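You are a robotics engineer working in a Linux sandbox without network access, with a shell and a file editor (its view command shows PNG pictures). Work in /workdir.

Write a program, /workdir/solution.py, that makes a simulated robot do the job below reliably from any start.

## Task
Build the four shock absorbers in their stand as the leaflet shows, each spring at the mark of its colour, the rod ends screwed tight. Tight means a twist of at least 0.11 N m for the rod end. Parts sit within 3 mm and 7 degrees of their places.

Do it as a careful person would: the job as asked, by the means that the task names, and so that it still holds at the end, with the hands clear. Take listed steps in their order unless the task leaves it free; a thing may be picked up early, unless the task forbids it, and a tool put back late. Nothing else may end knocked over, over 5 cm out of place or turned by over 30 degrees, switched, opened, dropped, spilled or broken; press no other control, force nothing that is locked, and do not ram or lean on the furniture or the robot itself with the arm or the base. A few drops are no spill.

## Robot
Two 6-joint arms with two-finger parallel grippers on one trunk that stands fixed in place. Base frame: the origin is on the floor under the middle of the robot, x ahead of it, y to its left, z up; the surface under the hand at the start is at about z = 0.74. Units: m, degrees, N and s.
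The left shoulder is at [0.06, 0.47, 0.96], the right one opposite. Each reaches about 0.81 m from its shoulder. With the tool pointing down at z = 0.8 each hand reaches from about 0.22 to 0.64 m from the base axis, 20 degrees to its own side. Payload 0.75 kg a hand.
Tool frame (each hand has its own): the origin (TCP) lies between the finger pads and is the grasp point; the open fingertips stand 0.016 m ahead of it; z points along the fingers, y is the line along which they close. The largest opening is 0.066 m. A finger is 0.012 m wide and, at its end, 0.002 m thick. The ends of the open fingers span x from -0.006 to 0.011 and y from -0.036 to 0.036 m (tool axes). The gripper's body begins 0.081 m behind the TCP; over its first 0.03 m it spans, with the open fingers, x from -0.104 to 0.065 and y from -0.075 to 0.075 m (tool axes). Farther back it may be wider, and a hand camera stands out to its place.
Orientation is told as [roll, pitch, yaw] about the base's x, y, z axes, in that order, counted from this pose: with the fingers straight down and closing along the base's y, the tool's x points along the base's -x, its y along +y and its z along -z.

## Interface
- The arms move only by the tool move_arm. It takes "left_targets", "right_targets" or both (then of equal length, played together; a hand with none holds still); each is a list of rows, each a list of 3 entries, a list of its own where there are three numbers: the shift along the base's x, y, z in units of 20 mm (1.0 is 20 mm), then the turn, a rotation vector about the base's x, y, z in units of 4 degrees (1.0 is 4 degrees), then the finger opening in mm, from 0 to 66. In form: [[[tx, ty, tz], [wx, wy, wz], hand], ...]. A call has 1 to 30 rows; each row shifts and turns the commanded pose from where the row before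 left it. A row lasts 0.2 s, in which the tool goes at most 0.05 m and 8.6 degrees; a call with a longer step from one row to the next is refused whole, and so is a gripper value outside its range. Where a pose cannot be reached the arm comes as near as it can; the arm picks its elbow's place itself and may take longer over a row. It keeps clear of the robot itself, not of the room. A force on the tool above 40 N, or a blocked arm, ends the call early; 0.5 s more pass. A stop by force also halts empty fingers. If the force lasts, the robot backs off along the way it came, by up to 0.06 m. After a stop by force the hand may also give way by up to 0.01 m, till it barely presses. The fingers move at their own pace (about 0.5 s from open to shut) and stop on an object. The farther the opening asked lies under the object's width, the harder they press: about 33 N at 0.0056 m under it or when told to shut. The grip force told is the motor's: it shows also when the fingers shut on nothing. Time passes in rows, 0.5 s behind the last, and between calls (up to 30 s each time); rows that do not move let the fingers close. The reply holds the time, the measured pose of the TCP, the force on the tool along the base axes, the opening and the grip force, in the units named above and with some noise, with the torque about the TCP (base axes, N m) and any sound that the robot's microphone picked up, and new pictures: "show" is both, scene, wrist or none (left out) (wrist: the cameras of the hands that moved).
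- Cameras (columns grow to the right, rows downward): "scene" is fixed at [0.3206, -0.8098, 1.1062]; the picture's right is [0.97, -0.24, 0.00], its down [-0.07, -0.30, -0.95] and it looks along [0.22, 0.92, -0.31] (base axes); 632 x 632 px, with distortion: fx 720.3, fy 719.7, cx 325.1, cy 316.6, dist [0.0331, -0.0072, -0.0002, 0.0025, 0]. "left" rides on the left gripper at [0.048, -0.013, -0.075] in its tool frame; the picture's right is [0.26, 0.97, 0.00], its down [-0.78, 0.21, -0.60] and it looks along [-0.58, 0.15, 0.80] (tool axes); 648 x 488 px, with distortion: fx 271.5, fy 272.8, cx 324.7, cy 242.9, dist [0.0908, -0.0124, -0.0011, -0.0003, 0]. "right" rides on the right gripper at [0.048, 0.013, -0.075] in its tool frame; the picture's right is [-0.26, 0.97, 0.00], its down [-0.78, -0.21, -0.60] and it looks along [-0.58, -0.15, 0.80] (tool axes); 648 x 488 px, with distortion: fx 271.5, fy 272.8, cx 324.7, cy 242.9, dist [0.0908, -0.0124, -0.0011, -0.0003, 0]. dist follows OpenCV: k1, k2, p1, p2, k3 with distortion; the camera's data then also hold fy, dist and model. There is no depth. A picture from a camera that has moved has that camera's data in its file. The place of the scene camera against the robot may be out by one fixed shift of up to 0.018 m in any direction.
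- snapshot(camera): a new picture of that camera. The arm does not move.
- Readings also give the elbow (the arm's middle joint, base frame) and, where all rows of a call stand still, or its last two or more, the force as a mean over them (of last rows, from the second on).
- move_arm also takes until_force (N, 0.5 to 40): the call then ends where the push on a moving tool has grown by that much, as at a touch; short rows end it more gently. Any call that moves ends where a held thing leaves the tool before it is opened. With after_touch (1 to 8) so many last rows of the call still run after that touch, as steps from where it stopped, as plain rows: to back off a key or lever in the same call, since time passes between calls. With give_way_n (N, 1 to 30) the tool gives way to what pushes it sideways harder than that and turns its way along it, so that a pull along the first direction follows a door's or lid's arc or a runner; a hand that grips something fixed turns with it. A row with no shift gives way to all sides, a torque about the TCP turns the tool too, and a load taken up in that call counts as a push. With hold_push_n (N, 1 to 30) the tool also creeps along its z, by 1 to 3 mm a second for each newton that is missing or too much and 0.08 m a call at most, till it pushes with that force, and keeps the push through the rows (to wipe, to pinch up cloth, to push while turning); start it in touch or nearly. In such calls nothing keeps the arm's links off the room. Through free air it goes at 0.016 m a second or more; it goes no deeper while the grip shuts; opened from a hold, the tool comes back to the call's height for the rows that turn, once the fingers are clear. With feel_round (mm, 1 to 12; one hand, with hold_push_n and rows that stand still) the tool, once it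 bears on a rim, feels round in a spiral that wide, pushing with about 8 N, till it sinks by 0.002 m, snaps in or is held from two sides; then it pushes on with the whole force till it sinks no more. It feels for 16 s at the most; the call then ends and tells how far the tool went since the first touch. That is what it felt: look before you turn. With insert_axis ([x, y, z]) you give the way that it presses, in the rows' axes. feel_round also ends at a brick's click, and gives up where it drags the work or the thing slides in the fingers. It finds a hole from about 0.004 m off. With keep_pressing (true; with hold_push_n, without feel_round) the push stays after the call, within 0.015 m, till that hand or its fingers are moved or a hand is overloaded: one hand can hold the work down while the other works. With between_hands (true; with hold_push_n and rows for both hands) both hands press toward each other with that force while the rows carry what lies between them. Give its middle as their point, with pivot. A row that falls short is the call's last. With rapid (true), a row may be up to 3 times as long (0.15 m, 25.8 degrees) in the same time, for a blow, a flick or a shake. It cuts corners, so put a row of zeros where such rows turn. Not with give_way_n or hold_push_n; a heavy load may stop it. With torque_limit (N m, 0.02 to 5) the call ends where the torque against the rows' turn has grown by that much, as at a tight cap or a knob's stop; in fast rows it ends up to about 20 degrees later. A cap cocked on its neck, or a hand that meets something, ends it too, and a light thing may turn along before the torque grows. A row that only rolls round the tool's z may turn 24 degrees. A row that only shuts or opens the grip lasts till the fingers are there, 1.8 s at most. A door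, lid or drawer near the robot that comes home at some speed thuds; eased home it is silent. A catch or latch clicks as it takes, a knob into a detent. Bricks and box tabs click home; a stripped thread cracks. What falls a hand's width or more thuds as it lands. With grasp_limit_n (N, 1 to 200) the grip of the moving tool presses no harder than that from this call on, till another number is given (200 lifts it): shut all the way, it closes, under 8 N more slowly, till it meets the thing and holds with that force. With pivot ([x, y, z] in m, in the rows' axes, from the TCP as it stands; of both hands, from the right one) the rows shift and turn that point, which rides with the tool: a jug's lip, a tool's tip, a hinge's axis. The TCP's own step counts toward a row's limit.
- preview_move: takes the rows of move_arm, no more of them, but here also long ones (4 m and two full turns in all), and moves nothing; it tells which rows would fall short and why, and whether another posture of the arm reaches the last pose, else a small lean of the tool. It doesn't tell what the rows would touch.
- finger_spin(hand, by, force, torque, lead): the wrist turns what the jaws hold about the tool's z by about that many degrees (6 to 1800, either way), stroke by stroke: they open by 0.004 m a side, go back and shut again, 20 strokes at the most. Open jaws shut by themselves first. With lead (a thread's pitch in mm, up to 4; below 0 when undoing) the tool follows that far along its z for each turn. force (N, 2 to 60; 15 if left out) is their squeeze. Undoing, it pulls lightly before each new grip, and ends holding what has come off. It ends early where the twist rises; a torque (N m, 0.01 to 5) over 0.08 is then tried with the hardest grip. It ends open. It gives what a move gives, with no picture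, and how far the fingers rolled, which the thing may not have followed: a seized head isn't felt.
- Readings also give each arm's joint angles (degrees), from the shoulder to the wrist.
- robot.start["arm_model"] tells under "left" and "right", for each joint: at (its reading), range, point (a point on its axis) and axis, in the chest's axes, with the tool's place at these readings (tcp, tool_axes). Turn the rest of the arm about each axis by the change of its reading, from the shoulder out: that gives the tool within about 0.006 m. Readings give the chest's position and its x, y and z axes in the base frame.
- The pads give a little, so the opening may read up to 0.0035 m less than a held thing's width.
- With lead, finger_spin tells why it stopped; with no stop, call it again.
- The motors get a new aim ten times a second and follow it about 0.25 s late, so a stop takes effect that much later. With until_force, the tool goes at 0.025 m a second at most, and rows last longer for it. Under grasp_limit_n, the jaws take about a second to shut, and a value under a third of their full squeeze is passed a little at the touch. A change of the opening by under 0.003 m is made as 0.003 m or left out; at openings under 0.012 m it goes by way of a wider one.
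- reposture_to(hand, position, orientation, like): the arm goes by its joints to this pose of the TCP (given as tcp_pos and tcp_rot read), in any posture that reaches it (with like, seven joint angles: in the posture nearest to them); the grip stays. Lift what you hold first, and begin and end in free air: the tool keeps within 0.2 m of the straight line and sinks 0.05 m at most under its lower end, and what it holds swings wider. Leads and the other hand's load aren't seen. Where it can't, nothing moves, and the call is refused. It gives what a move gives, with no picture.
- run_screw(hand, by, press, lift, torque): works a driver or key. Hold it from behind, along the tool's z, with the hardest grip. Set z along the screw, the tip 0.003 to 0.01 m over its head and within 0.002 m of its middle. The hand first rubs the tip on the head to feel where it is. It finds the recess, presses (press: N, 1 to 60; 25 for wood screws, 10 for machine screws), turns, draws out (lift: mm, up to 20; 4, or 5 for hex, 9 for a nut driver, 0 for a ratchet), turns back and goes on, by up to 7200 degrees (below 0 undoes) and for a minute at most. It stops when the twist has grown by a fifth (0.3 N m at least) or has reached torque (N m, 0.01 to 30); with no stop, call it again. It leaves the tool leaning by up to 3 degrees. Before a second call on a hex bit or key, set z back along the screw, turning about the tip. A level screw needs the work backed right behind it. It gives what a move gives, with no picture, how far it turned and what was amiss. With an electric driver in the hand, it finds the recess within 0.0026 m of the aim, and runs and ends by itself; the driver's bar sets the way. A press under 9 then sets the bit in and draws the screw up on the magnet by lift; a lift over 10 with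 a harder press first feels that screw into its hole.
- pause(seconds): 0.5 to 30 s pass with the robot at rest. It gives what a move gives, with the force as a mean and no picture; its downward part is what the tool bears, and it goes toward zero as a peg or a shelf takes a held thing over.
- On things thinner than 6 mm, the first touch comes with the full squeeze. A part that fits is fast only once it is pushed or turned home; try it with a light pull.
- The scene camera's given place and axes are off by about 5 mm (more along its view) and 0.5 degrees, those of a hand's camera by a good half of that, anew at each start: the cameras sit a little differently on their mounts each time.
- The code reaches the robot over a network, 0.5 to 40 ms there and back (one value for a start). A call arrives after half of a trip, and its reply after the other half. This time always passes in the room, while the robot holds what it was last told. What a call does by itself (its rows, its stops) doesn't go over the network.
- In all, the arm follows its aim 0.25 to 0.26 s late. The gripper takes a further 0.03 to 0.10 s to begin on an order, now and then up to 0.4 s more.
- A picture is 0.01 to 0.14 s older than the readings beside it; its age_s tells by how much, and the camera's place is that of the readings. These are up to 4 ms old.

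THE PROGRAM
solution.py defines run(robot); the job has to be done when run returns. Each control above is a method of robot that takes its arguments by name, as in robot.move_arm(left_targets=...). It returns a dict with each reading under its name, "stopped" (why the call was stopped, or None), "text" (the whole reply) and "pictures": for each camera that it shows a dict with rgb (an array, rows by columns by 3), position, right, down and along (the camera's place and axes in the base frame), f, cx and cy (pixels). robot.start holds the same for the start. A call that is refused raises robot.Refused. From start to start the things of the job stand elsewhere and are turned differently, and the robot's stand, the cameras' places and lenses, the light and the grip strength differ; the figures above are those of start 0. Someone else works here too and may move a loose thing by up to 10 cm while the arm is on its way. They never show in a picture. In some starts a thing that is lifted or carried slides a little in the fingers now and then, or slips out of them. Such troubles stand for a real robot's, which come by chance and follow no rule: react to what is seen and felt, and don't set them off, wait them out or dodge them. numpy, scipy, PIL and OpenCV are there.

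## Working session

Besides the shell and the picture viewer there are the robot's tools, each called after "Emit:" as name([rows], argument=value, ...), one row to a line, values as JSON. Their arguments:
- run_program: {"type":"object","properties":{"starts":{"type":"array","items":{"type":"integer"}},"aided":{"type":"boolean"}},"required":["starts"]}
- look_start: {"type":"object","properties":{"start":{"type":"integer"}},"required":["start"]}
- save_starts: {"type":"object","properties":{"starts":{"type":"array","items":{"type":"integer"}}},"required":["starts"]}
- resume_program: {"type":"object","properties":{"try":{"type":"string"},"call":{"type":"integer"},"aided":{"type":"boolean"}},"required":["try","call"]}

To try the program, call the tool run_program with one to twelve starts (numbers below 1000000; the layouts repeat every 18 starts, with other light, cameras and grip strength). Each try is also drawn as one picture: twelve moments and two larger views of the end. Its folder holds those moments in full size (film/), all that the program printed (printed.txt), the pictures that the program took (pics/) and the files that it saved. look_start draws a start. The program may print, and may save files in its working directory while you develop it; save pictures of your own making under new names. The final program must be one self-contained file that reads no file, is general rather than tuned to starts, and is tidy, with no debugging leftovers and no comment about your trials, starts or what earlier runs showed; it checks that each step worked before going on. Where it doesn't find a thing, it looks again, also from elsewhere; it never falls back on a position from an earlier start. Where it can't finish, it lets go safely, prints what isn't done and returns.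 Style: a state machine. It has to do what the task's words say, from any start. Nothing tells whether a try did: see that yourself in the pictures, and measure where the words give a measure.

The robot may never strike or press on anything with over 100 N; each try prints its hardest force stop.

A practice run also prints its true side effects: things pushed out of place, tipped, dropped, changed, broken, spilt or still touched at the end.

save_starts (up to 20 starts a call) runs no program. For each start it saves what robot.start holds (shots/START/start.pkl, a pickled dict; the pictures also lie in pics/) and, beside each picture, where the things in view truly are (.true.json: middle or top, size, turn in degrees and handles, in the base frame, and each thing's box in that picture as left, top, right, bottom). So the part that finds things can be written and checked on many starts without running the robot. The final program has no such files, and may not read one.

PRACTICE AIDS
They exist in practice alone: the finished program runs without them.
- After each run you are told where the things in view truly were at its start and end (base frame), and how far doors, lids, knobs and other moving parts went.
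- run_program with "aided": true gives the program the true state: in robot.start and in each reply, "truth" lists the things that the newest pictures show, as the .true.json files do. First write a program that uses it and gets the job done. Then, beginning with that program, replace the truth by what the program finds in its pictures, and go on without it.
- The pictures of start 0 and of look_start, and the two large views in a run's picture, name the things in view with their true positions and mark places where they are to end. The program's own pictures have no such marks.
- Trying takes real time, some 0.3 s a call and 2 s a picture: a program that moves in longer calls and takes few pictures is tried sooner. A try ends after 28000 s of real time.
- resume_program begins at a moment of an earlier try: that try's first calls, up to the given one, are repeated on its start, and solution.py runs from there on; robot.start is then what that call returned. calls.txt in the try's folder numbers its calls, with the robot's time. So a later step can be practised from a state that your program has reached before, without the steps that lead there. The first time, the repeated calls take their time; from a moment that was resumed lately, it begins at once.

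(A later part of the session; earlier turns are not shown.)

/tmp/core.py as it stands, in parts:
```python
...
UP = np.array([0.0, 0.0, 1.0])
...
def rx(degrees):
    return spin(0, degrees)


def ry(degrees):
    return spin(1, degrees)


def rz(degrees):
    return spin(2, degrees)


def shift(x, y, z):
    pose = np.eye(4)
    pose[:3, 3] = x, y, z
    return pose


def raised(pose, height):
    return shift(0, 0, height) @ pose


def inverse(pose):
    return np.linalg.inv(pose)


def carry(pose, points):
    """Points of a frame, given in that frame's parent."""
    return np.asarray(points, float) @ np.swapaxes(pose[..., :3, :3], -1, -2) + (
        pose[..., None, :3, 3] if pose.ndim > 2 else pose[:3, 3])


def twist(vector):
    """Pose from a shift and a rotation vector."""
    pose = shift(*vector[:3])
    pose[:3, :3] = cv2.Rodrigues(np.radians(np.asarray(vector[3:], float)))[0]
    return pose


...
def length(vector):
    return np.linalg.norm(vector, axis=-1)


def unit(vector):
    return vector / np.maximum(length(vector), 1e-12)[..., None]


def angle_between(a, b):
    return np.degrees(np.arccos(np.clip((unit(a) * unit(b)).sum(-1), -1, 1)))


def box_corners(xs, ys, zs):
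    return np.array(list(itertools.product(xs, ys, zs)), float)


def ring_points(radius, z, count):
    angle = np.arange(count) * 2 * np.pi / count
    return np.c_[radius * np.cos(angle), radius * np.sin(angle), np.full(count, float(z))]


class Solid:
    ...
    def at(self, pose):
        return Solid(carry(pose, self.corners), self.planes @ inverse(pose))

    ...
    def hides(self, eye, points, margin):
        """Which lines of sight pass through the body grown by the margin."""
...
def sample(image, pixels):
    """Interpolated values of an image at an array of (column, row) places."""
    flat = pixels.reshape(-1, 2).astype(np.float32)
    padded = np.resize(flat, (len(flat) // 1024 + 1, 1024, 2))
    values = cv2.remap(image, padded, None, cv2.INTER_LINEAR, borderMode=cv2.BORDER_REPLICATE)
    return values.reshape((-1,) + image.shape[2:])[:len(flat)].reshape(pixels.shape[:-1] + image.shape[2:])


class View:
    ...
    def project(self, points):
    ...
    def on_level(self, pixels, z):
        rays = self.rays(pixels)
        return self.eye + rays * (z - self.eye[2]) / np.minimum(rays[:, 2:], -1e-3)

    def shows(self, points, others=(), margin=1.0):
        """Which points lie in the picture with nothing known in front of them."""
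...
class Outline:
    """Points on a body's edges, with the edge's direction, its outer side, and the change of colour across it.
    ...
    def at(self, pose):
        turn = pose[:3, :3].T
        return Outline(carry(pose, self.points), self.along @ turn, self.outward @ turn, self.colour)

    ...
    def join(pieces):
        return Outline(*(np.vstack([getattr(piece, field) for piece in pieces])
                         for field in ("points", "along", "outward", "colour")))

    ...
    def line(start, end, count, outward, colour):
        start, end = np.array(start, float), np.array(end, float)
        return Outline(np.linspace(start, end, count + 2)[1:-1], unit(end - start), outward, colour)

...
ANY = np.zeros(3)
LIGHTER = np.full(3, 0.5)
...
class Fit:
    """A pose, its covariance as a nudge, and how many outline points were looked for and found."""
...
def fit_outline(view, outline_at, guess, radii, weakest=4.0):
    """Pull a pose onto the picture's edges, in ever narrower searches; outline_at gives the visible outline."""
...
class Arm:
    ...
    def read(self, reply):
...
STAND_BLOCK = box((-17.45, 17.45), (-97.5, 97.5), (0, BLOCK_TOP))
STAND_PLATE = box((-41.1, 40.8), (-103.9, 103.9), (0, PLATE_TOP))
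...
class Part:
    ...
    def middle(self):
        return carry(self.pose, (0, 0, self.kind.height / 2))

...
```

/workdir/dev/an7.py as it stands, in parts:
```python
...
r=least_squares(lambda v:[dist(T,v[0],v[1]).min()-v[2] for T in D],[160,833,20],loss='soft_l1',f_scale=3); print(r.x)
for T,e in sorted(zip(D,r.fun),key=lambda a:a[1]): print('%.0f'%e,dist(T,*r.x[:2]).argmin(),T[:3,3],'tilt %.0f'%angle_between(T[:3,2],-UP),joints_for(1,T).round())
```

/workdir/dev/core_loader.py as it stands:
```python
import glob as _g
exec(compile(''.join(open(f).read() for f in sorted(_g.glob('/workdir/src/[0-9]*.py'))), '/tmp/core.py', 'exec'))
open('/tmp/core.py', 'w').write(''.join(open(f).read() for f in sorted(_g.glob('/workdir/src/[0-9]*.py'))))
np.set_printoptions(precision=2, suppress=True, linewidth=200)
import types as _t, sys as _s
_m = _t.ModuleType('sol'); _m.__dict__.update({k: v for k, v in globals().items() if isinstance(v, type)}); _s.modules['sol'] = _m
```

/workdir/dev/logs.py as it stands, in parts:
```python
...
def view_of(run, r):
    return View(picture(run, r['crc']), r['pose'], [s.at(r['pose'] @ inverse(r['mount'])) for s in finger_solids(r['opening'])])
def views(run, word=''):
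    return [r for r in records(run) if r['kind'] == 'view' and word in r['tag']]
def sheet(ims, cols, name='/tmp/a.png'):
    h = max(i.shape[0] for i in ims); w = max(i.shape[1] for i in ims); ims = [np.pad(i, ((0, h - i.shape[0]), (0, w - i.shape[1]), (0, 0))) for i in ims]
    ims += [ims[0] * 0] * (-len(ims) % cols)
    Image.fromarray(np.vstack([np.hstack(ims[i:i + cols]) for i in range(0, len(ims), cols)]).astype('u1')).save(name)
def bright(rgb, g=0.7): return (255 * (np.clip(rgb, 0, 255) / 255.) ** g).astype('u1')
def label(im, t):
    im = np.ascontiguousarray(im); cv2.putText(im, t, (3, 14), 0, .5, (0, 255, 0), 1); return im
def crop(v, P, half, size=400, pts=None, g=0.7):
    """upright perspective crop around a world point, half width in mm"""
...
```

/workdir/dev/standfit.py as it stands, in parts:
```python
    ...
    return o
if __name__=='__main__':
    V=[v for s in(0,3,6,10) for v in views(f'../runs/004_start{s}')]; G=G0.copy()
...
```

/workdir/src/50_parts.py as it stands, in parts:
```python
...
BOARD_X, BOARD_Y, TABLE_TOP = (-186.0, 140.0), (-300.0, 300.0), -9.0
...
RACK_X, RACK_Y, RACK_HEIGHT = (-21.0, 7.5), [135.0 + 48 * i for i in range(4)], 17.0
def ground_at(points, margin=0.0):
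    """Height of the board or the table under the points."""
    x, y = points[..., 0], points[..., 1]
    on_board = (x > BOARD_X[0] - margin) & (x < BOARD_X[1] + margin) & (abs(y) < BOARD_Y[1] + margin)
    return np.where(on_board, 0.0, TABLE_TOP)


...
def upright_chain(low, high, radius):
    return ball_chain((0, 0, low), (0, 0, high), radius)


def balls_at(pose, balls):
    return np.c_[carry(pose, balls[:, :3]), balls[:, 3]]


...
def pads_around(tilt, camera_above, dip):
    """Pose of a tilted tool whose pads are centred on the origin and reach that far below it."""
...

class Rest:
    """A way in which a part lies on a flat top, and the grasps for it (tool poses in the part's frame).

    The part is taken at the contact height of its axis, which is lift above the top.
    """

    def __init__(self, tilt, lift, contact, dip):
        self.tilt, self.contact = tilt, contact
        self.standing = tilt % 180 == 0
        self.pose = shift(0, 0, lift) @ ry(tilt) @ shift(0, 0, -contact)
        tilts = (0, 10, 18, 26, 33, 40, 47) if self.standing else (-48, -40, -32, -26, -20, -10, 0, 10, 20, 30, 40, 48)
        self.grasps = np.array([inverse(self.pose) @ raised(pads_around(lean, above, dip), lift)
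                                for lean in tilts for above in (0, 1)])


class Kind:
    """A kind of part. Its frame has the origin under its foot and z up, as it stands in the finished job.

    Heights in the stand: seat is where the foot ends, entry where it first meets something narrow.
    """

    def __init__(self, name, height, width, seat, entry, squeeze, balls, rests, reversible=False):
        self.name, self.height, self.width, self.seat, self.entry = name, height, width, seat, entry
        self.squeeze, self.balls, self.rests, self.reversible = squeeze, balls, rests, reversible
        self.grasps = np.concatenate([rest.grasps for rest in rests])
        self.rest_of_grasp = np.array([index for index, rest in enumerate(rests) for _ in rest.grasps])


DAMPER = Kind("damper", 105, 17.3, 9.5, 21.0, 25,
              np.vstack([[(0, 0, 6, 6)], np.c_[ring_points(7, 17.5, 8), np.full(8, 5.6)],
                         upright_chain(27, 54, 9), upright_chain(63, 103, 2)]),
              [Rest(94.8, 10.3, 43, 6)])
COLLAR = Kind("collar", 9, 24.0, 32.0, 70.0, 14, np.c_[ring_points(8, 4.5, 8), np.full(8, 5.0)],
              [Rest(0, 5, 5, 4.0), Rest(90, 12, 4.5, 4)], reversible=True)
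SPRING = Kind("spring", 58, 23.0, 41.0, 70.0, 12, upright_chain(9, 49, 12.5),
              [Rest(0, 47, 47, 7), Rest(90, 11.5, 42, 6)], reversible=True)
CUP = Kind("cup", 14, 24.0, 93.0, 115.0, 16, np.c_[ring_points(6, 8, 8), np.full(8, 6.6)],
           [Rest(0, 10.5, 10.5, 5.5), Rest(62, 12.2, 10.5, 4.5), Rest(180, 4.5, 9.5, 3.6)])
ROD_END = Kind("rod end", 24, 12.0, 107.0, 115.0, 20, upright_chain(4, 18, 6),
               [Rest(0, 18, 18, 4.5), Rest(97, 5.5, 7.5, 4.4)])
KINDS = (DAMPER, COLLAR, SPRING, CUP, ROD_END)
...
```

View /tmp/a.png

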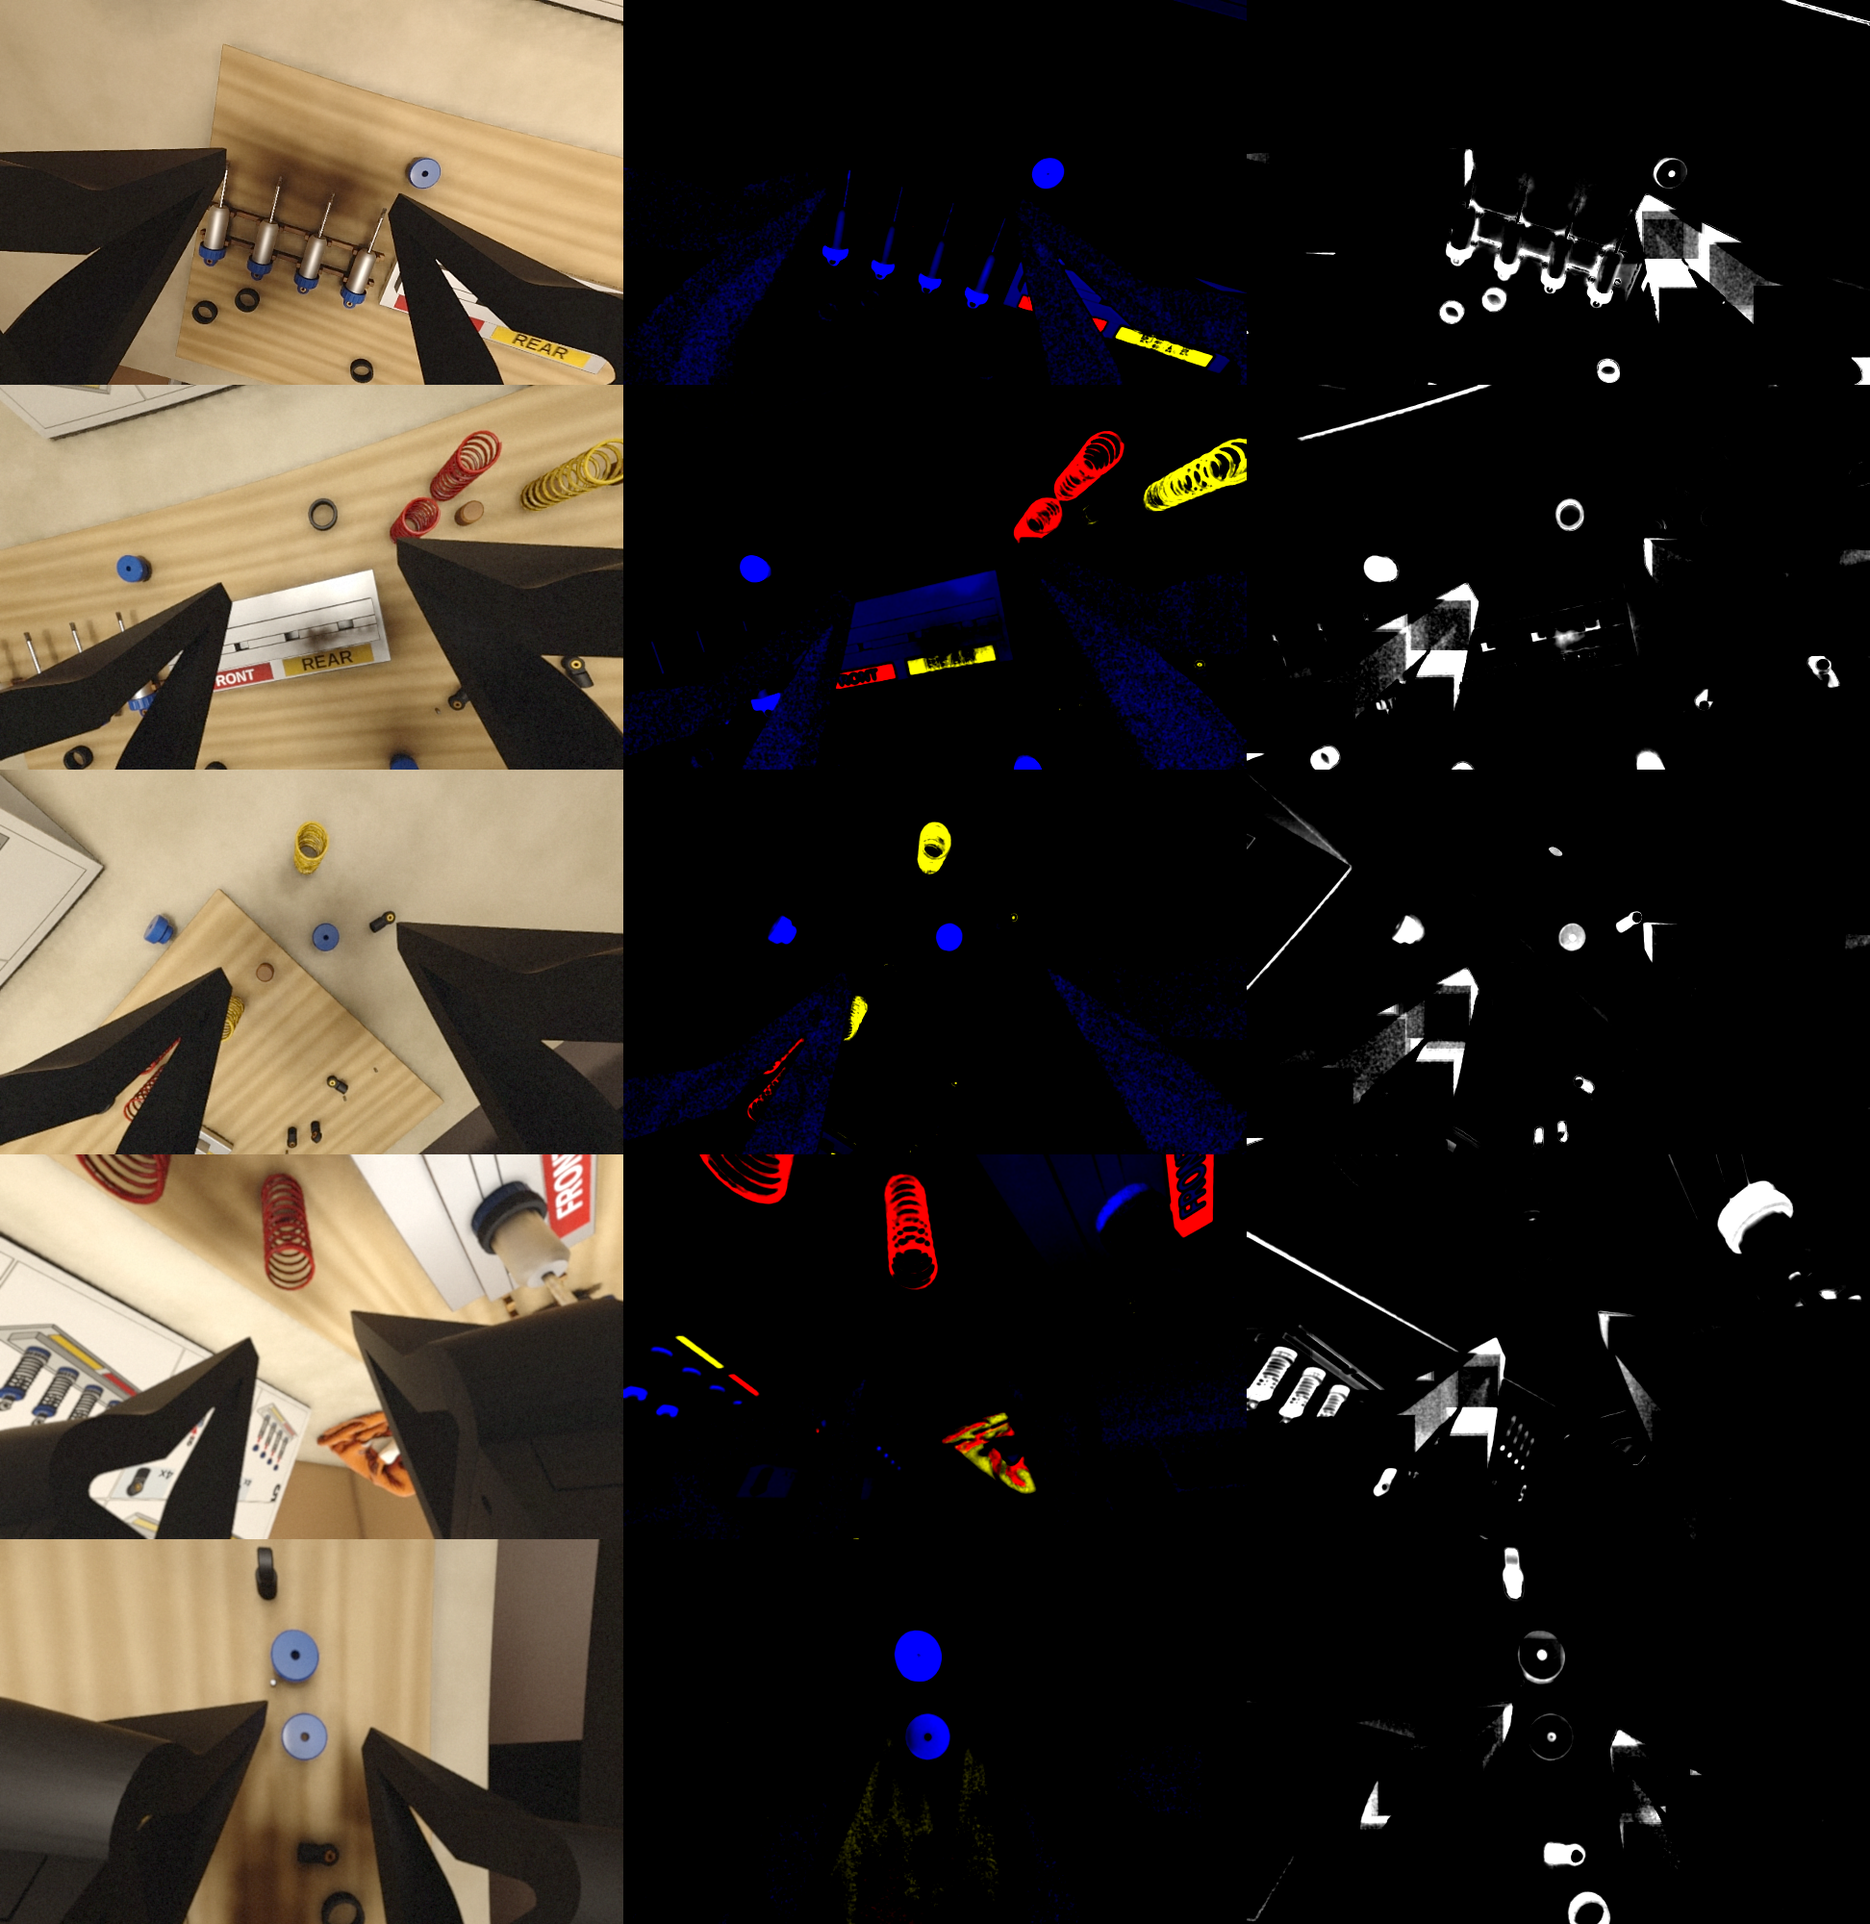

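```bash
cd /workdir; cat > src/45_shapes.py <<'E'
# ---------------------------------------------------------------- shapes of parts

EDGE_COLOURS = {"dark": LIGHTER, "blue": (0.8, 0, -0.5), "red": (0, 1, 0), "yellow": (0, 0, 1)}


def fill(canvas, corners, tone):
    cv2.fillConvexPoly(canvas, cv2.convexHull(np.int32(corners * 16)), tone, cv2.LINE_8, 4)


def circle_outline(radius, z, count, colour):
    points = ring_points(radius, z, count)
    radial = ring_points(1, 0, count)
    return Outline(points, np.cross(UP, radial), radial, colour)


class Round:
    """A round piece along the z axis of its own pose: painted or bare steel, bored, or with a brass ring."""

    def __init__(self, radius, low, high, pose=np.eye(4), bore=0.0, ring=0.0, painted=True, shiny=False):
        self.radius, self.ends, self.pose, self.bore, self.ring = radius, (low, high), pose, bore, ring
        self.painted, self.shiny, self.backward = painted, shiny, inverse(pose)
        self.middle = carry(pose, (0, 0, (low + high) / 2))
        self.rims = carry(pose, np.vstack([ring_points(r, z, 20) for r in (radius, bore or ring) for z in self.ends]))

    def draw(self, canvas, cells, eye):
        rims = cells(self.rims).astype(np.float32).reshape(4, -1, 2)
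        layer = np.zeros(canvas.shape, np.uint8)
        fill(layer, rims[:2].reshape(-1, 2), 1)
        if self.bore:
            area, hole = cv2.intersectConvexConvex(cv2.convexHull(rims[2]), cv2.convexHull(rims[3]))
            if area > 4:
                fill(layer, hole[:, 0] * 0.9 + hole[:, 0].mean(0) * 0.1, 0)
        canvas[layer > 0] = self.painted
        if self.ring:
            fill(canvas, rims[2 + int(carry(self.backward, eye)[2] > 0)], 0)

    def blocks(self, eye, points):
        """Which lines of sight meet the piece, before the points or behind them."""
        origin = carry(self.backward, eye)
        ways = carry(self.backward, points) - origin
        span = np.sort((np.array(self.ends)[:, None] - origin[2]) / (ways[:, 2] + 1e-9), 0)
        nearest = np.clip(-(ways[:, :2] @ origin[:2]) / (ways[:, :2] ** 2).sum(1), *span)
        radii = length(origin[:2] + np.vstack([span, nearest])[..., None] * ways[:, :2])
        return (radii[2] < self.radius) & (radii.max(0) >= self.bore)

    def edges(self, eye, colour):
        """Edges that may lie on the silhouette, and edges on the face that is toward the eye."""
        eye = carry(self.backward, eye)
        colour = colour if self.painted else ANY
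        count = int(self.radius * 4) + 8
        rims = [circle_outline(self.radius, z, count, colour) for z in self.ends]
        outer = rims + [circle_outline(self.bore, z, int(self.bore * 3) + 4, colour) for z in self.ends if self.bore > 3]
        if length(eye[:2]) > self.radius + 1:
            spread = np.degrees(np.arccos(self.radius / length(eye[:2])))
            for side in (-spread, spread):
                foot = carry(rz(side), unit(eye * [1, 1, 0])) * self.radius
                outer.append(Outline.line(foot + UP * self.ends[0], foot + UP * self.ends[1],
                                          int((self.ends[1] - self.ends[0]) / 1.6), unit(foot), colour))
        inner, near = [], int(eye[2] > self.middle[2] * 0 + np.mean(self.ends))
        if abs(unit(eye - UP * self.ends[near])[2]) > 0.3:
            if self.ring:
                inner.append(circle_outline(self.ring, self.ends[near], 16, (-1, -0.5, 0)))
            if self.shiny and near:
                crease = circle_outline(self.radius, self.ends[1], count, (0, 0, -1))
                inner += [crease[(unit(eye - crease.points) * crease.outward).sum(1) > 0.2],
                          circle_outline(self.bore, self.ends[1], 12, (0, 0, 1))]
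        return Outline.join(outer).at(self.pose), [outline.at(self.pose) for outline in inner]


class Body:
    """A shape made of round pieces."""

    def __init__(self, *pieces):
        self.pieces = pieces
        painted = np.vstack([piece.rims for piece in pieces if piece.painted])
        self.middle = (painted.min(0) + painted.max(0)) / 2
        self.reach = length(painted - self.middle).max()

    def draw(self, canvas, cells, eye):
        for piece in sorted(self.pieces, key=lambda piece: -length(piece.middle - eye)):
            piece.draw(canvas, cells, eye)

    @staticmethod
    def soften(image):
        return cv2.GaussianBlur(image, (0, 0), 0.8)

    def outline(self, eye, colour):
        outer, inner = zip(*(piece.edges(eye, colour) for piece in self.pieces))
        outer = Outline.join(outer)
        across = unit(np.cross(outer.along, outer.points - eye))
        free = [~np.any([piece.blocks(eye, outer.points + side * across) for piece in self.pieces], 0)
                for side in (0.15, -0.15)]
        outer.outward = across * np.where(free[0], 1, -1)[:, None]
        return Outline.join([outer[free[0] != free[1]]] + sum(inner, []))


class Coil:
    """A helix with a flat turn at each end."""

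    def __init__(self, radius, height, wire, turns):
        angle = np.arange(-1, turns + 1, 1 / 18)
        z = wire / 2 + (height - wire) * np.clip(angle / turns, 0, 1)
        self.line = np.c_[radius * np.cos(2 * np.pi * angle), radius * np.sin(2 * np.pi * angle), z]
        self.wire, self.middle = wire, np.array([0, 0, height / 2])
        self.reach = length(self.line - self.middle).max()

    def draw(self, canvas, cells, eye):
        cv2.polylines(canvas, [np.int32(cells(self.line) * 16)], False, 1.0, 1, cv2.LINE_8, 4)

    @staticmethod
    def soften(image):
        return np.minimum(2.5 * cv2.GaussianBlur(image, (0, 0), 2.0), 1)

    def outline(self, eye, colour):
        along = unit(np.gradient(self.line, axis=0))
        across = unit(np.cross(along, self.line - eye))
        return Outline.join([Outline(self.line + side * across * self.wire / 2, along, side * across, colour)
                             for side in (1, -1)])


E
python - <<'E'
s=open('/workdir/src/45_shapes.py').read()
s=s.replace("int(eye[2] > self.middle[2] * 0 + np.mean(self.ends))","int(eye[2] > np.mean(self.ends))")
open('/workdir/src/45_shapes.py','w').write(s)
E
cat > /tmp/t.py <<'E'
exec(open('/workdir/dev/logs.py').read())
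run='/workdir/runs/031_start2'
ims=[]
for w,box_ in (('spring up',(275,70,355,250)),('spring near',(260,70,340,250)),('spring hover',(250,5,340,160))):
    v=view_of(run,views(run,w)[0]); x0,y0,x1,y1=box_
    ims.append(cv2.resize(bright(v.rgb)[y0:y1,x0:x1],None,fx=5,fy=5,interpolation=cv2.INTER_CUBIC))
sheet(ims,3)
E
python /tmp/t.py
```

```text
(no output)
```

View /tmp/a.png

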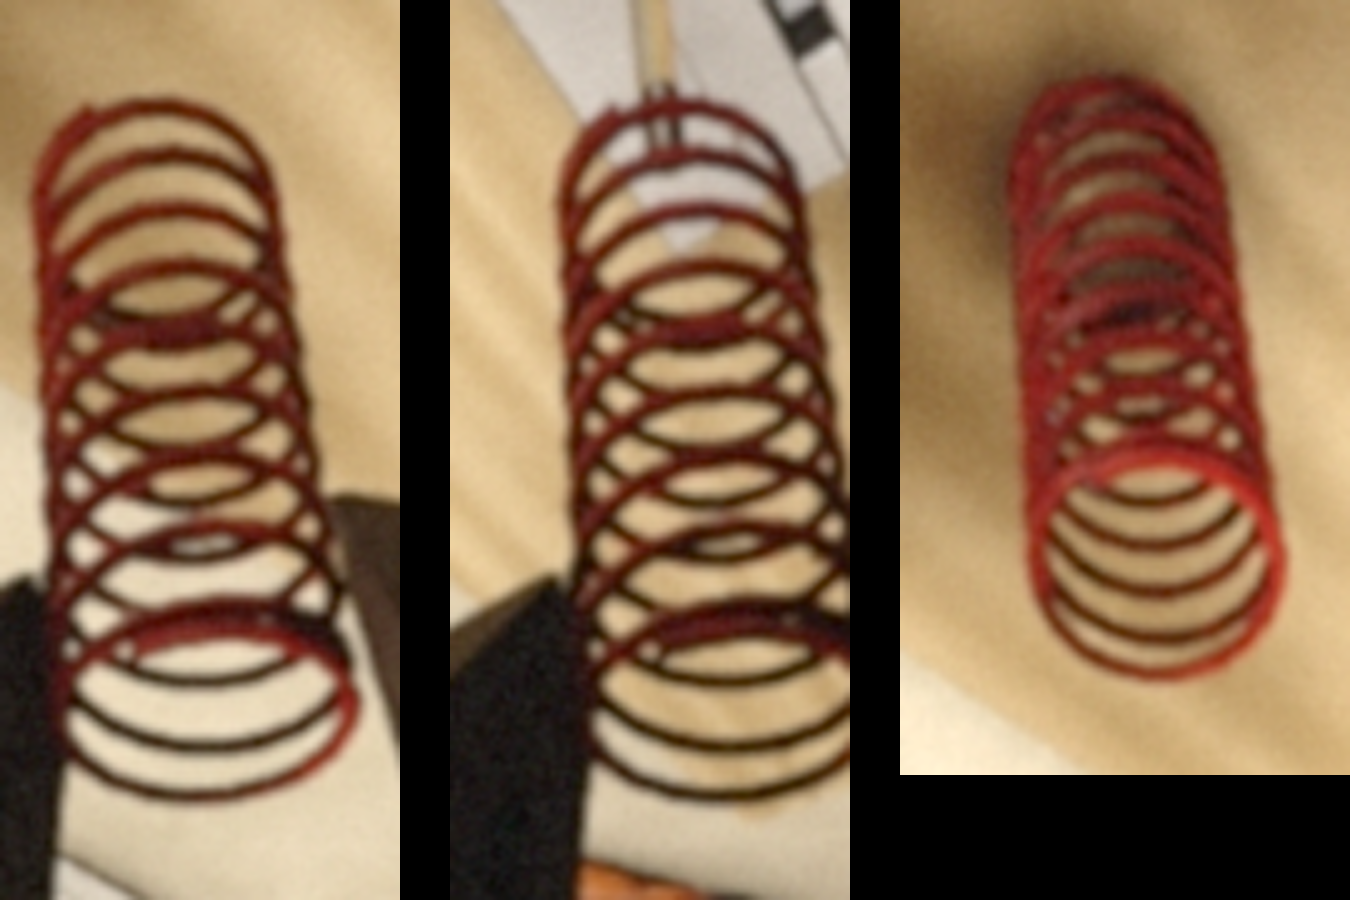

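```bash
cd /workdir; cat > /tmp/t.py <<'E'
exec(open('/workdir/dev/logs.py').read())
from scipy.optimize import minimize
run='/workdir/runs/031_start2'
rh=views(run,'spring hover')[0]; rs=views(run,'spring shut')[0]; ru=views(run,'spring up')[0]
S=rh['S']; print(S)
sp=[t for t in rh['truth'] if 'spring' in t['name'] and 'coil' in t['name']]
c=min((np.array(t['centre'])*1000-S for t in sp),key=lambda c:length(c[:2]-rs['tool'][:2,3])); print(c, sp[0]['size'])
T0=ru['tool']@inverse(rs['tool'])@shift(c[0],c[1],0)
v=view_of(run,ru); G=np.log(cv2.GaussianBlur(v.rgb[...,1],(0,0),0.8)+20)
def helix(R,N,e,pe,hand,n=400):
    a=np.linspace(0,N,n); H=56.7
    z=0.65+np.interp(a,[0,e,N-e,N],[0,e*pe,H-e*pe,H])
    return np.c_[R*np.cos(2*np.pi*a),hand*R*np.sin(2*np.pi*a),z]
def cost(x,hand,img=G):
    P=carry(T0@twist(np.r_[x[:5],0])@rz(x[5]*30),helix(10.6+x[6],9+x[7]*.2,0.6+x[8]*.2,1.3,hand))
    ok=v.shows(P,margin=0.5); val=sample(img,v.project(P)); return np.where(ok,val,4.0).mean()+0.0003*(x[:5]**2).sum()
res=[]
for hand in (1,-1):
  for N in (0,2.5,5):
    for ph in range(0,12,2):
        x=np.zeros(9); x[5]=ph; x[7]=N
        r=minimize(cost,x,args=(hand,),method='Powell',options=dict(maxfev=700,xtol=.02)); res.append((r.fun,hand,r.x))
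res.sort(key=lambda r:r[0])
for r in res[:6]: print('%.3f'%r[0],r[1],r[2])
f,hand,x=res[0]; x=minimize(cost,x,args=(hand,),method='Powell').x; print(cost(x,hand),x)
P=carry(T0@twist(np.r_[x[:5],0])@rz(x[5]*30),helix(10.6+x[6],9+x[7]*.2,0.6+x[8]*.2,1.3,hand))
sheet([crop(v,P.mean(0),34,800,[(P,(0,255,0)),(P[[0,-1]],(0,0,255))])],1)
E
python /tmp/t.py
```

```text
[436.4  11.  749. ]
[ 78.6 -53.   29. ] [0.023, 0.023, 0.058]
3.862 1 [-0.22  0.33 -0.05  1.14  0.08  8.78 -0.27  4.29  1.31]
3.866 1 [ 0.31  1.21 -0.7   1.62  0.17  1.25 -0.25  1.07 -0.25]
3.868 1 [-0.3   0.22 -0.13  1.14  0.22  8.36 -0.29  4.4   1.35]
3.869 1 [ 0.11  0.8  -1.02  1.04  0.44 -1.5  -0.19  2.47  0.22]
3.873 1 [-0.07  0.4  -0.94  0.98  0.16 -0.39 -0.23  0.97 -0.81]
3.876 1 [-0.4   0.03 -1.04  0.71  0.35 10.51 -0.24  1.05 -1.03]
3.862341351750393 [-0.22  0.33 -0.05  1.14  0.08  8.78 -0.27  4.29  1.31]
```

View /tmp/a.png

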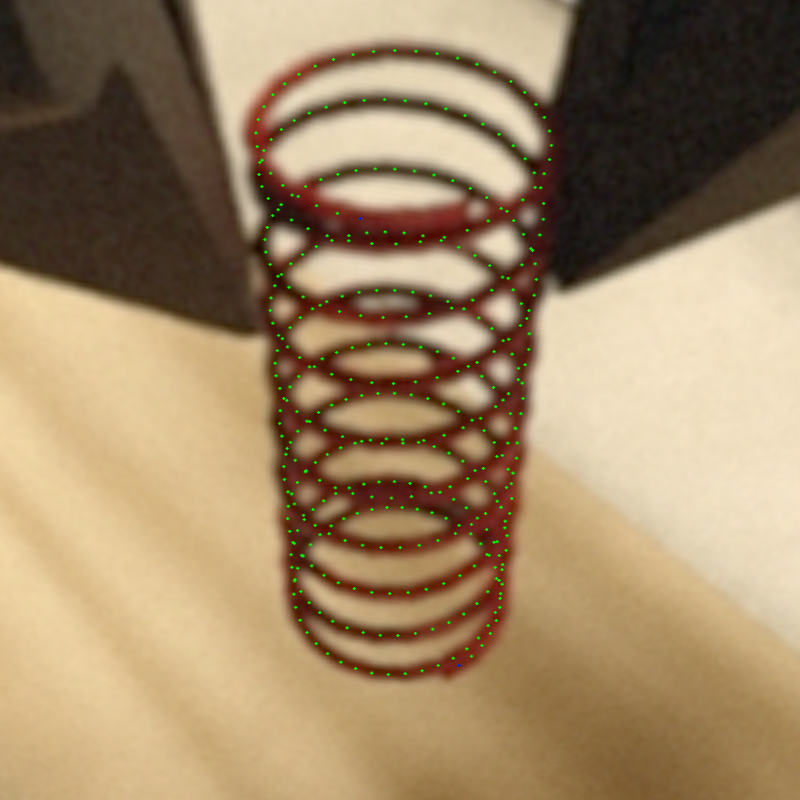

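```bash
cd /workdir; python - <<'E'
s=open('src/45_shapes.py').read()
a=s.index('class Coil:'); b=s.index('        self.wire, self.middle')
s=s[:a]+'''class Coil:
    """A helix whose end turns are wound close."""

    def __init__(self, radius, height, wire, turns, closed):
        angle = np.linspace(0, turns, 18 * turns + 1)
        z = wire / 2 + np.interp(angle, [0, closed, turns - closed, turns],
                                 [0, closed * wire, height - wire - closed * wire, height - wire])
        self.line = np.c_[radius * np.cos(2 * np.pi * angle), radius * np.sin(2 * np.pi * angle), z]
'''+s[b:]
open('src/45_shapes.py','w').write(s)

s=open('src/50_parts.py').read()
a=s.index('class Rest:')
s=s[:a]+'''class Rest:
    """A way in which a part lies on a flat top, and the grasps for it (tool poses in the part's frame).

    The part is taken at the contact height of its axis, which is lift above the top. The headings are
    those that look different.
    """

    def __init__(self, tilt, lift, contact, dip, headings=(0,), roll=0):
        self.tilt, self.contact, self.headings = tilt, contact, headings
        self.standing = tilt % 180 == 0
        self.pose = shift(0, 0, lift) @ ry(tilt) @ rz(roll) @ shift(0, 0, -contact)
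        tilts = (0, 10, 18, 26, 33, 40, 47) if self.standing else (-48, -40, -32, -26, -20, -10, 0, 10, 20, 30, 40, 48)
        self.grasps = np.array([inverse(self.pose) @ raised(pads_around(lean, above, dip), lift)
                                for lean in tilts for above in (0, 1)])


class Kind:
    """A kind of part. Its frame has the origin under its foot and z up, as it stands in the finished job.

    Heights in the stand: seat is where the foot ends, entry where it first meets something narrow.
    """

    def __init__(self, name, paints, shape, height, width, seat, entry, squeeze, balls, rests, reversible=False):
        self.name, self.paints, self.shape, self.height, self.width = name, paints, shape, height, width
        self.seat, self.entry, self.squeeze = seat, entry, squeeze
        self.balls, self.rests, self.reversible = balls, rests, reversible
        self.grasps = np.concatenate([rest.grasps for rest in rests])
        self.rest_of_grasp = np.array([index for index, rest in enumerate(rests) for _ in rest.grasps])


def eye_at(height):
    return Round(6, -3.5, 3.5, shift(0, 0, height) @ ry(90), ring=3.5)


DAMPER = Kind(
    "damper", ("blue",),
    Body(eye_at(6), Round(4.5, 9, 12.5), Round(12, 12.5, 22.5), Round(8.65, 22.5, 58, painted=False),
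         Round(1.5, 62, 105, painted=False)),
    height=105, width=17.3, seat=9.5, entry=21.0, squeeze=25,
    balls=np.vstack([[(0, 0, 6, 6)], np.c_[ring_points(7, 17.5, 8), np.full(8, 5.6)],
                     upright_chain(27, 54, 9), upright_chain(63, 103, 2)]),
    rests=[Rest(94.8, 10.3, 43, 6, range(0, 360, 15))])
COLLAR = Kind(
    "collar", ("dark",), Body(Round(12, 0, 9, bore=9.5)),
    height=9, width=24.0, seat=32.0, entry=70.0, squeeze=14, balls=np.c_[ring_points(8, 4.5, 8), np.full(8, 5.0)],
    rests=[Rest(0, 5, 5, 4.0), Rest(90, 12, 4.5, 4, range(0, 180, 15))], reversible=True)
SPRING = Kind(
    "spring", ("red", "yellow"), Coil(10.35, 58, 1.3, 10, 0.93),
    height=58, width=23.0, seat=41.0, entry=70.0, squeeze=12, balls=upright_chain(9, 49, 12.5),
    rests=[Rest(0, 47, 47, 7), Rest(90, 11.5, 42, 6, range(0, 180, 12))], reversible=True)
CUP = Kind(
    "cup", ("blue",), Body(Round(9, 0, 7, bore=2.25), Round(12, 7, 14, bore=2.25, shiny=True)),
    height=14, width=24.0, seat=93.0, entry=115.0, squeeze=16, balls=np.c_[ring_points(6, 8, 8), np.full(8, 6.6)],
    rests=[Rest(0, 10.5, 10.5, 5.5), Rest(62, 12.2, 10.5, 4.5, range(0, 360, 20)), Rest(180, 4.5, 9.5, 3.6)])
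ROD_END = Kind(
    "rod end", ("dark",), Body(Round(5, 0, 12.5), eye_at(18)),
    height=24, width=12.0, seat=107.0, entry=115.0, squeeze=20, balls=upright_chain(4, 18, 6),
    rests=[Rest(0, 18, 18, 4.5, range(0, 180, 30)), Rest(97, 5.5, 7.5, 4.4, range(0, 360, 15)),
           Rest(86.8, 5.4, 7.5, 4.4, range(0, 360, 15), roll=90)])
KINDS = (DAMPER, COLLAR, SPRING, CUP, ROD_END)
SHOCK_TOP = DAMPER.seat + DAMPER.height


class Part:
    def __init__(self, kind, paint, pose, rest=None):
        self.kind, self.paint, self.pose, self.rest = kind, paint, pose, rest

    def at(self, pose):
        return Part(self.kind, self.paint, pose, self.rest)

    @property
    def middle(self):
        return carry(self.pose, self.kind.shape.middle)

    @property
    def tilt(self):
        return angle_between(self.pose[:3, 2], UP)

    @property
    def balls(self):
        return balls_at(self.pose, self.kind.balls)

    @property
    def reversed_pose(self):
        return self.pose @ shift(0, 0, self.kind.height) @ rx(180)


'''
open('src/50_parts.py','w').write(s)
E
cat > src/70_sight.py <<'E'
# ---------------------------------------------------------------- finding parts

WORK_X, WORK_Y = (-228.0, 205.0), 450.0
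BOARD_COLOUR = np.array([170.0, 130, 76])
BOARD_GRID = box_corners(np.arange(-170, 131, 15), np.arange(-285, 286, 15), [0])
WORK_GRID = np.stack(np.meshgrid(np.arange(*WORK_X, 2.0), np.arange(-WORK_Y, WORK_Y, 2.0), [5.0]), -1)[:, :, 0]
SCENERY = [STAND_PLATE, STAND_BLOCK]
HALO = 4


def ramp(values, low, high):
    return np.clip((values - low) / (high - low), 0, 1)


class Painting:
    """How strongly each pixel of a view shows each paint, and which pixels look at the open bench."""

    def __init__(self, view, scenery=SCENERY):
        self.view = view
        board = BOARD_GRID[view.shows(BOARD_GRID, scenery)]
        wood = np.median(sample(view.rgb, view.project(board)), 0) if len(board) > 25 else BOARD_COLOUR
        levels = cv2.GaussianBlur(view.rgb, (0, 0), 0.7) / np.float32(wood) + np.float32([0.1, 0.12, 0.18])
        red, green, blue = np.moveaxis(np.log(levels), -1, 0)
        height, width = red.shape
        pixels = np.stack(np.meshgrid(np.arange(1.5, width, 4), np.arange(1.5, height, 4)), -1)
        ground = view.on_level(pixels, TABLE_TOP)
        clear = (ground[:, 0] > WORK_X[0]) & (ground[:, 0] < WORK_X[1] + 10) & (abs(ground[:, 1]) < WORK_Y + 60)
        for solid in view.screens + list(scenery):
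            clear[clear] = ~solid.hides(view.eye, ground[clear], 1.5)
        self.clear = np.float32(cv2.resize(np.float32(clear.reshape(pixels.shape[:2])), (width, height)) > 0.8)
        behind = np.where(self.clear > 0, red, np.float32(-0.1))
        behind = cv2.morphologyEx(behind, cv2.MORPH_CLOSE, np.ones((61, 61), np.uint8))
        self.paints = {"blue": ramp(blue - red, 0.6, 0.95), "red": ramp(red - green, 0.35, 0.75),
                       "yellow": ramp(green - blue, 0.25, 0.65),
                       "dark": ramp(behind - red, 0.5, 1.1) * ramp(blue - red, -0.15, 0.1)}
        self.paints["dark"] *= 1 - cv2.dilate(ramp(blue - red, 0.8, 1.1), np.ones((3, 3), np.uint8))

    def seeds(self):
        """Places on the bench where a paint gathers, with a rank that favours near and upright sight."""
        pixels = self.view.project(WORK_GRID)
        inside = ((pixels > 0) & (pixels < self.clear.shape[::-1])).all(-1)
        for paint, layer in self.paints.items():
            blur = 5 if paint in SPRING.paints else 3
            flat = cv2.GaussianBlur(sample(layer * self.clear, pixels) * np.float32(inside), (0, 0), blur)
            for place in WORK_GRID[(flat == cv2.dilate(flat, np.ones((4 * blur + 1,) * 2))) & (flat > 0.17)]:
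                slope = angle_between(self.view.eye - place, UP)
                if slope < 60:
                    yield length(self.view.eye - place) * (1 + slope / 60), paint, place

    def match(self, part, poses, slide):
        """Slide a part's silhouettes over the picture; gives likeness, share in sight, pose and middle."""
        shape, eye = part.kind.shape, self.view.eye
        middle = carry(poses[0], shape.middle)
        distance, ahead = length(middle - eye), unit(middle - eye)
        right = unit(np.cross(ahead, self.view.pose[:3, 1]))
        axes = np.array([right, np.cross(ahead, right), ahead])
        half = int(shape.reach * 1.1) + HALO + 2
        ticks = np.arange(-half - slide, half + slide + 1.0)
        pixels = self.view.project(middle + axes[0] * ticks[:, None] + axes[1] * ticks[:, None, None])
        clear, paint = (cv2.remap(layer, np.float32(pixels), None, cv2.INTER_LINEAR)
                        for layer in (self.clear, self.paints[part.paint]))
        paint = shape.soften(paint * clear)
        best = (0.0, 0.0, poses[0], middle)
        for pose in poses:
            placed = axes @ pose[:3, :3], axes @ (pose[:3, 3] - eye)

            def cells(points):
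                local = points @ placed[0].T + placed[1]
                return local[:, :2] / local[:, 2:] * distance + half

            drawn = np.zeros((2 * half + 1,) * 2, np.float32)
            shape.draw(drawn, cells, carry(inverse(pose), eye))
            drawn = shape.soften(drawn)
            around = cv2.dilate(np.float32(drawn > 0.2), cv2.getStructuringElement(cv2.MORPH_ELLIPSE, (2 * HALO + 1,) * 2))
            common, own, other = (cv2.matchTemplate(image, pattern, cv2.TM_CCORR) for image, pattern in (
                (paint * clear, drawn), (clear, drawn ** 2), (paint ** 2 * clear, around)))
            whole = (drawn ** 2).sum() + 1e-6
            likeness = 2 * common / (own + other + 0.15 * (whole - own) + 1e-6)
            row, column = np.unravel_index(np.argmax(likeness), likeness.shape)
            if likeness[row, column] >= best[0]:
                best = (likeness[row, column], own[row, column] / whole, pose,
                        middle + axes[0] * (column - slide) + axes[1] * (row - slide))
        return best

    def guess(self, kind, paint, rest, place, slide):
        """The part of this kind and rest that fits best near a line of sight, and its likeness."""
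        part = Part(kind, paint, None, rest)
        poses = [resting_pose(kind, rest, heading, self.view.eye, place) for heading in rest.headings]
        likeness, share, pose, middle = self.match(part, poses, slide)
        heading = rest.headings[[pose is other for other in poses].index(True)]
        return likeness * (share > 0.5), part.at(resting_pose(kind, rest, heading, self.view.eye, middle))


def resting_pose(kind, rest, heading, eye, through):
    """Pose of a part at rest whose middle lies on the line of sight through a point."""
    pose = rz(heading) @ rest.pose
    for level in (0.0, TABLE_TOP):
        middle = carry(raised(pose, level), kind.shape.middle)
        place = eye + (through - eye) * (middle[2] - eye[2]) / min(through[2] - eye[2], -1)
        if ground_at(place) == level:
            break
    if kind is DAMPER and abs(place[0] + 35) < 15 and abs(place[1] - np.mean(RACK_Y)) < 85 and pose[0, 2] > 0.9:
        pose, level = rz(heading) @ ry(90), RACK_HEIGHT
        middle = carry(raised(pose, level), kind.shape.middle)
        place = eye + (through - eye) * (middle[2] - eye[2]) / min(through[2] - eye[2], -1)
    return shift(*(place - middle)) @ raised(pose, level)


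def agreement(part, paintings):
    """Likeness of a part in the better half of the views that show it, and the best of those views."""
    rated = []
    for painting in paintings:
        view = painting.view
        if length(part.middle - view.eye) < 400 and view.shows(part.middle[None]).all():
            likeness, share, _, _ = painting.match(part, [part.pose], 4)
            if share > 0.7:
                rated.append((likeness, likeness * share / length(part.middle - view.eye), painting))
    if not rated:
        return 0.0, None
    ranked = sorted((entry[0] for entry in rated), reverse=True)
    return np.mean(ranked[:max(2, len(ranked) * 2 // 3 + 1)]), max(rated, key=lambda entry: entry[1])[2]


def fit_part(view, part, spread, starts, radii, others=()):
    """The best of the edge fits that begin at the given changes of a part's pose."""
    centre = shift(*part.kind.shape.middle)
    colour = EDGE_COLOURS[part.paint]

    def visible(pose):
        pose = pose @ inverse(centre)
        outline = part.kind.shape.outline(carry(inverse(pose), view.eye), colour).at(pose)
        behind = view.eye + (outline.points - view.eye) * 1.6
        return outline[view.shows(behind, margin=0.7) & view.shows(outline.points, others)]

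    fits = [fit_outline(view, visible, Fit(part.pose @ centre @ start, spread), radii) for start in starts]
    fit = max(fits, key=lambda fit: fit.found * fit.share)
    fit.pose = fit.pose @ inverse(centre)
    return fit


def fit_resting(view, part):
    """Sharpen the pose of a part that lies on the bench."""
    kind, axis = part.kind, part.pose[:3, 2]
    near_edge = ground_at(part.middle, 16) != ground_at(part.middle, -5)
    lean = 12 if near_edge else 1.5 if part.rest.standing else 4
    spread = np.diag(np.square([4, 4, 4 if near_edge else 0.8, lean, lean, 10]))
    spread[3:, 3:] += np.outer(axis, axis) * {SPRING: 40, DAMPER: 25}.get(kind, 5) ** 2
    starts = {SPRING: rz(np.arange(0, 360, 60)), DAMPER: rx(np.arange(-12, 13, 6))}.get(kind, [np.eye(4)])
    scale = 270 / length(part.middle - view.eye)
    return fit_part(view, part, spread, starts, np.maximum(np.array([3, 2, 1.5, 1, 0.8]) * scale, 2))


def overlap(balls, others):
    """How deep two sets of balls reach into each other."""
    return (balls[:, None, 3] + others[:, 3] - length(balls[:, None, :3] - others[:, :3])).max(initial=-np.inf)


def covers(part, eye, place):
    way = unit(place - eye)
    return (length(np.cross(part.balls[:, :3] - eye, way)) < part.balls[:, 3] + 5).any()


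def find_parts(paintings, known=()):
    """All parts beyond the known ones that the views show, the surest first."""
    found = []
    seeds = sorted(((*seed, painting) for painting in paintings for seed in painting.seeds()), key=lambda seed: seed[0])
    for _, paint, place, painting in seeds:
        parts = list(known) + [part for _, part in found]
        if any(covers(part, painting.view.eye, place) for part in parts if paint in (part.paint, "dark")
               and (paint == part.paint or part.paint == "blue")):
            continue
        guesses = [painting.guess(kind, paint, rest, place, 22 if kind is SPRING else 12)
                   for kind in KINDS if paint in kind.paints for rest in kind.rests]
        least = max(0.55, max(likeness for likeness, _ in guesses) - 0.15)
        rated = [(*agreement(part, paintings), part) for likeness, part in guesses if likeness > least]
        likeness, best, part = max(rated, key=lambda entry: entry[0], default=(0, None, None))
        if likeness > 0.65 and all(overlap(part.balls, other.balls) < 7 for other in parts):
            _, part = best.guess(part.kind, paint, part.rest, part.middle, 5)
            fit = fit_resting(best.view, part)
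            part.debug = (likeness, fit.share, fit.found, best)
            found.append((likeness, part.at(fit.pose) if fit.share > 0.4 else part))
            found[-1][1].debug = part.debug
    return [part for _, part in sorted(found, key=lambda entry: -entry[0])]


E
cat > dev/e_survey.py <<'E'
exec(open('/workdir/dev/logs.py').read())
import time
def outline_pts(v,p):
    return p.kind.shape.outline(carry(inverse(p.pose),v.eye),ANY).at(p.pose).points
def show(v,p,size=240):
    return crop(v,carry(p.pose,(0,0,p.kind.height/2)),max(22,p.kind.height*.6),size,[(outline_pts(v,p),(0,255,0))])
if __name__=='__main__':
    run=sys.argv[1]; t=time.time()
    P=[Painting(view_of(run,r)) for r in views(run,'survey')]; print(time.time()-t)
    F=find_parts(P); print(time.time()-t)
    ims=[]
    for p in sorted(F,key=lambda p:KINDS.index(p.kind)):
        print(p.kind.name,p.paint,p.rest.tilt,p.middle,'tilt %.0f'%p.tilt,np.array(p.debug[:3]))
        ims.append(label(show(p.debug[3].view,p),p.kind.name))
    sheet(ims,7)
E
python dev/e_survey.py runs/032_start6
```

```text
0.8743727207183838Traceback (most recent call last):
  File "/workdir/dev/e_survey.py", line 10, in <module>
    F=find_parts(P); print(time.time()-t)
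  File "/tmp/core.py", line 1250, in find_parts
    fit = fit_resting(best.view, part)
  File "/tmp/core.py", line 1218, in fit_resting
    spread[3:, 3:] += np.outer(axis, axis) * {SPRING: 40, DAMPER: 25}.get(kind, 5) ** 2
numpy._core._exceptions._UFuncOutputCastingError: Cannot cast ufunc 'add' output from dtype('float64') to dtype('int64') with casting rule 'same_kind'
```

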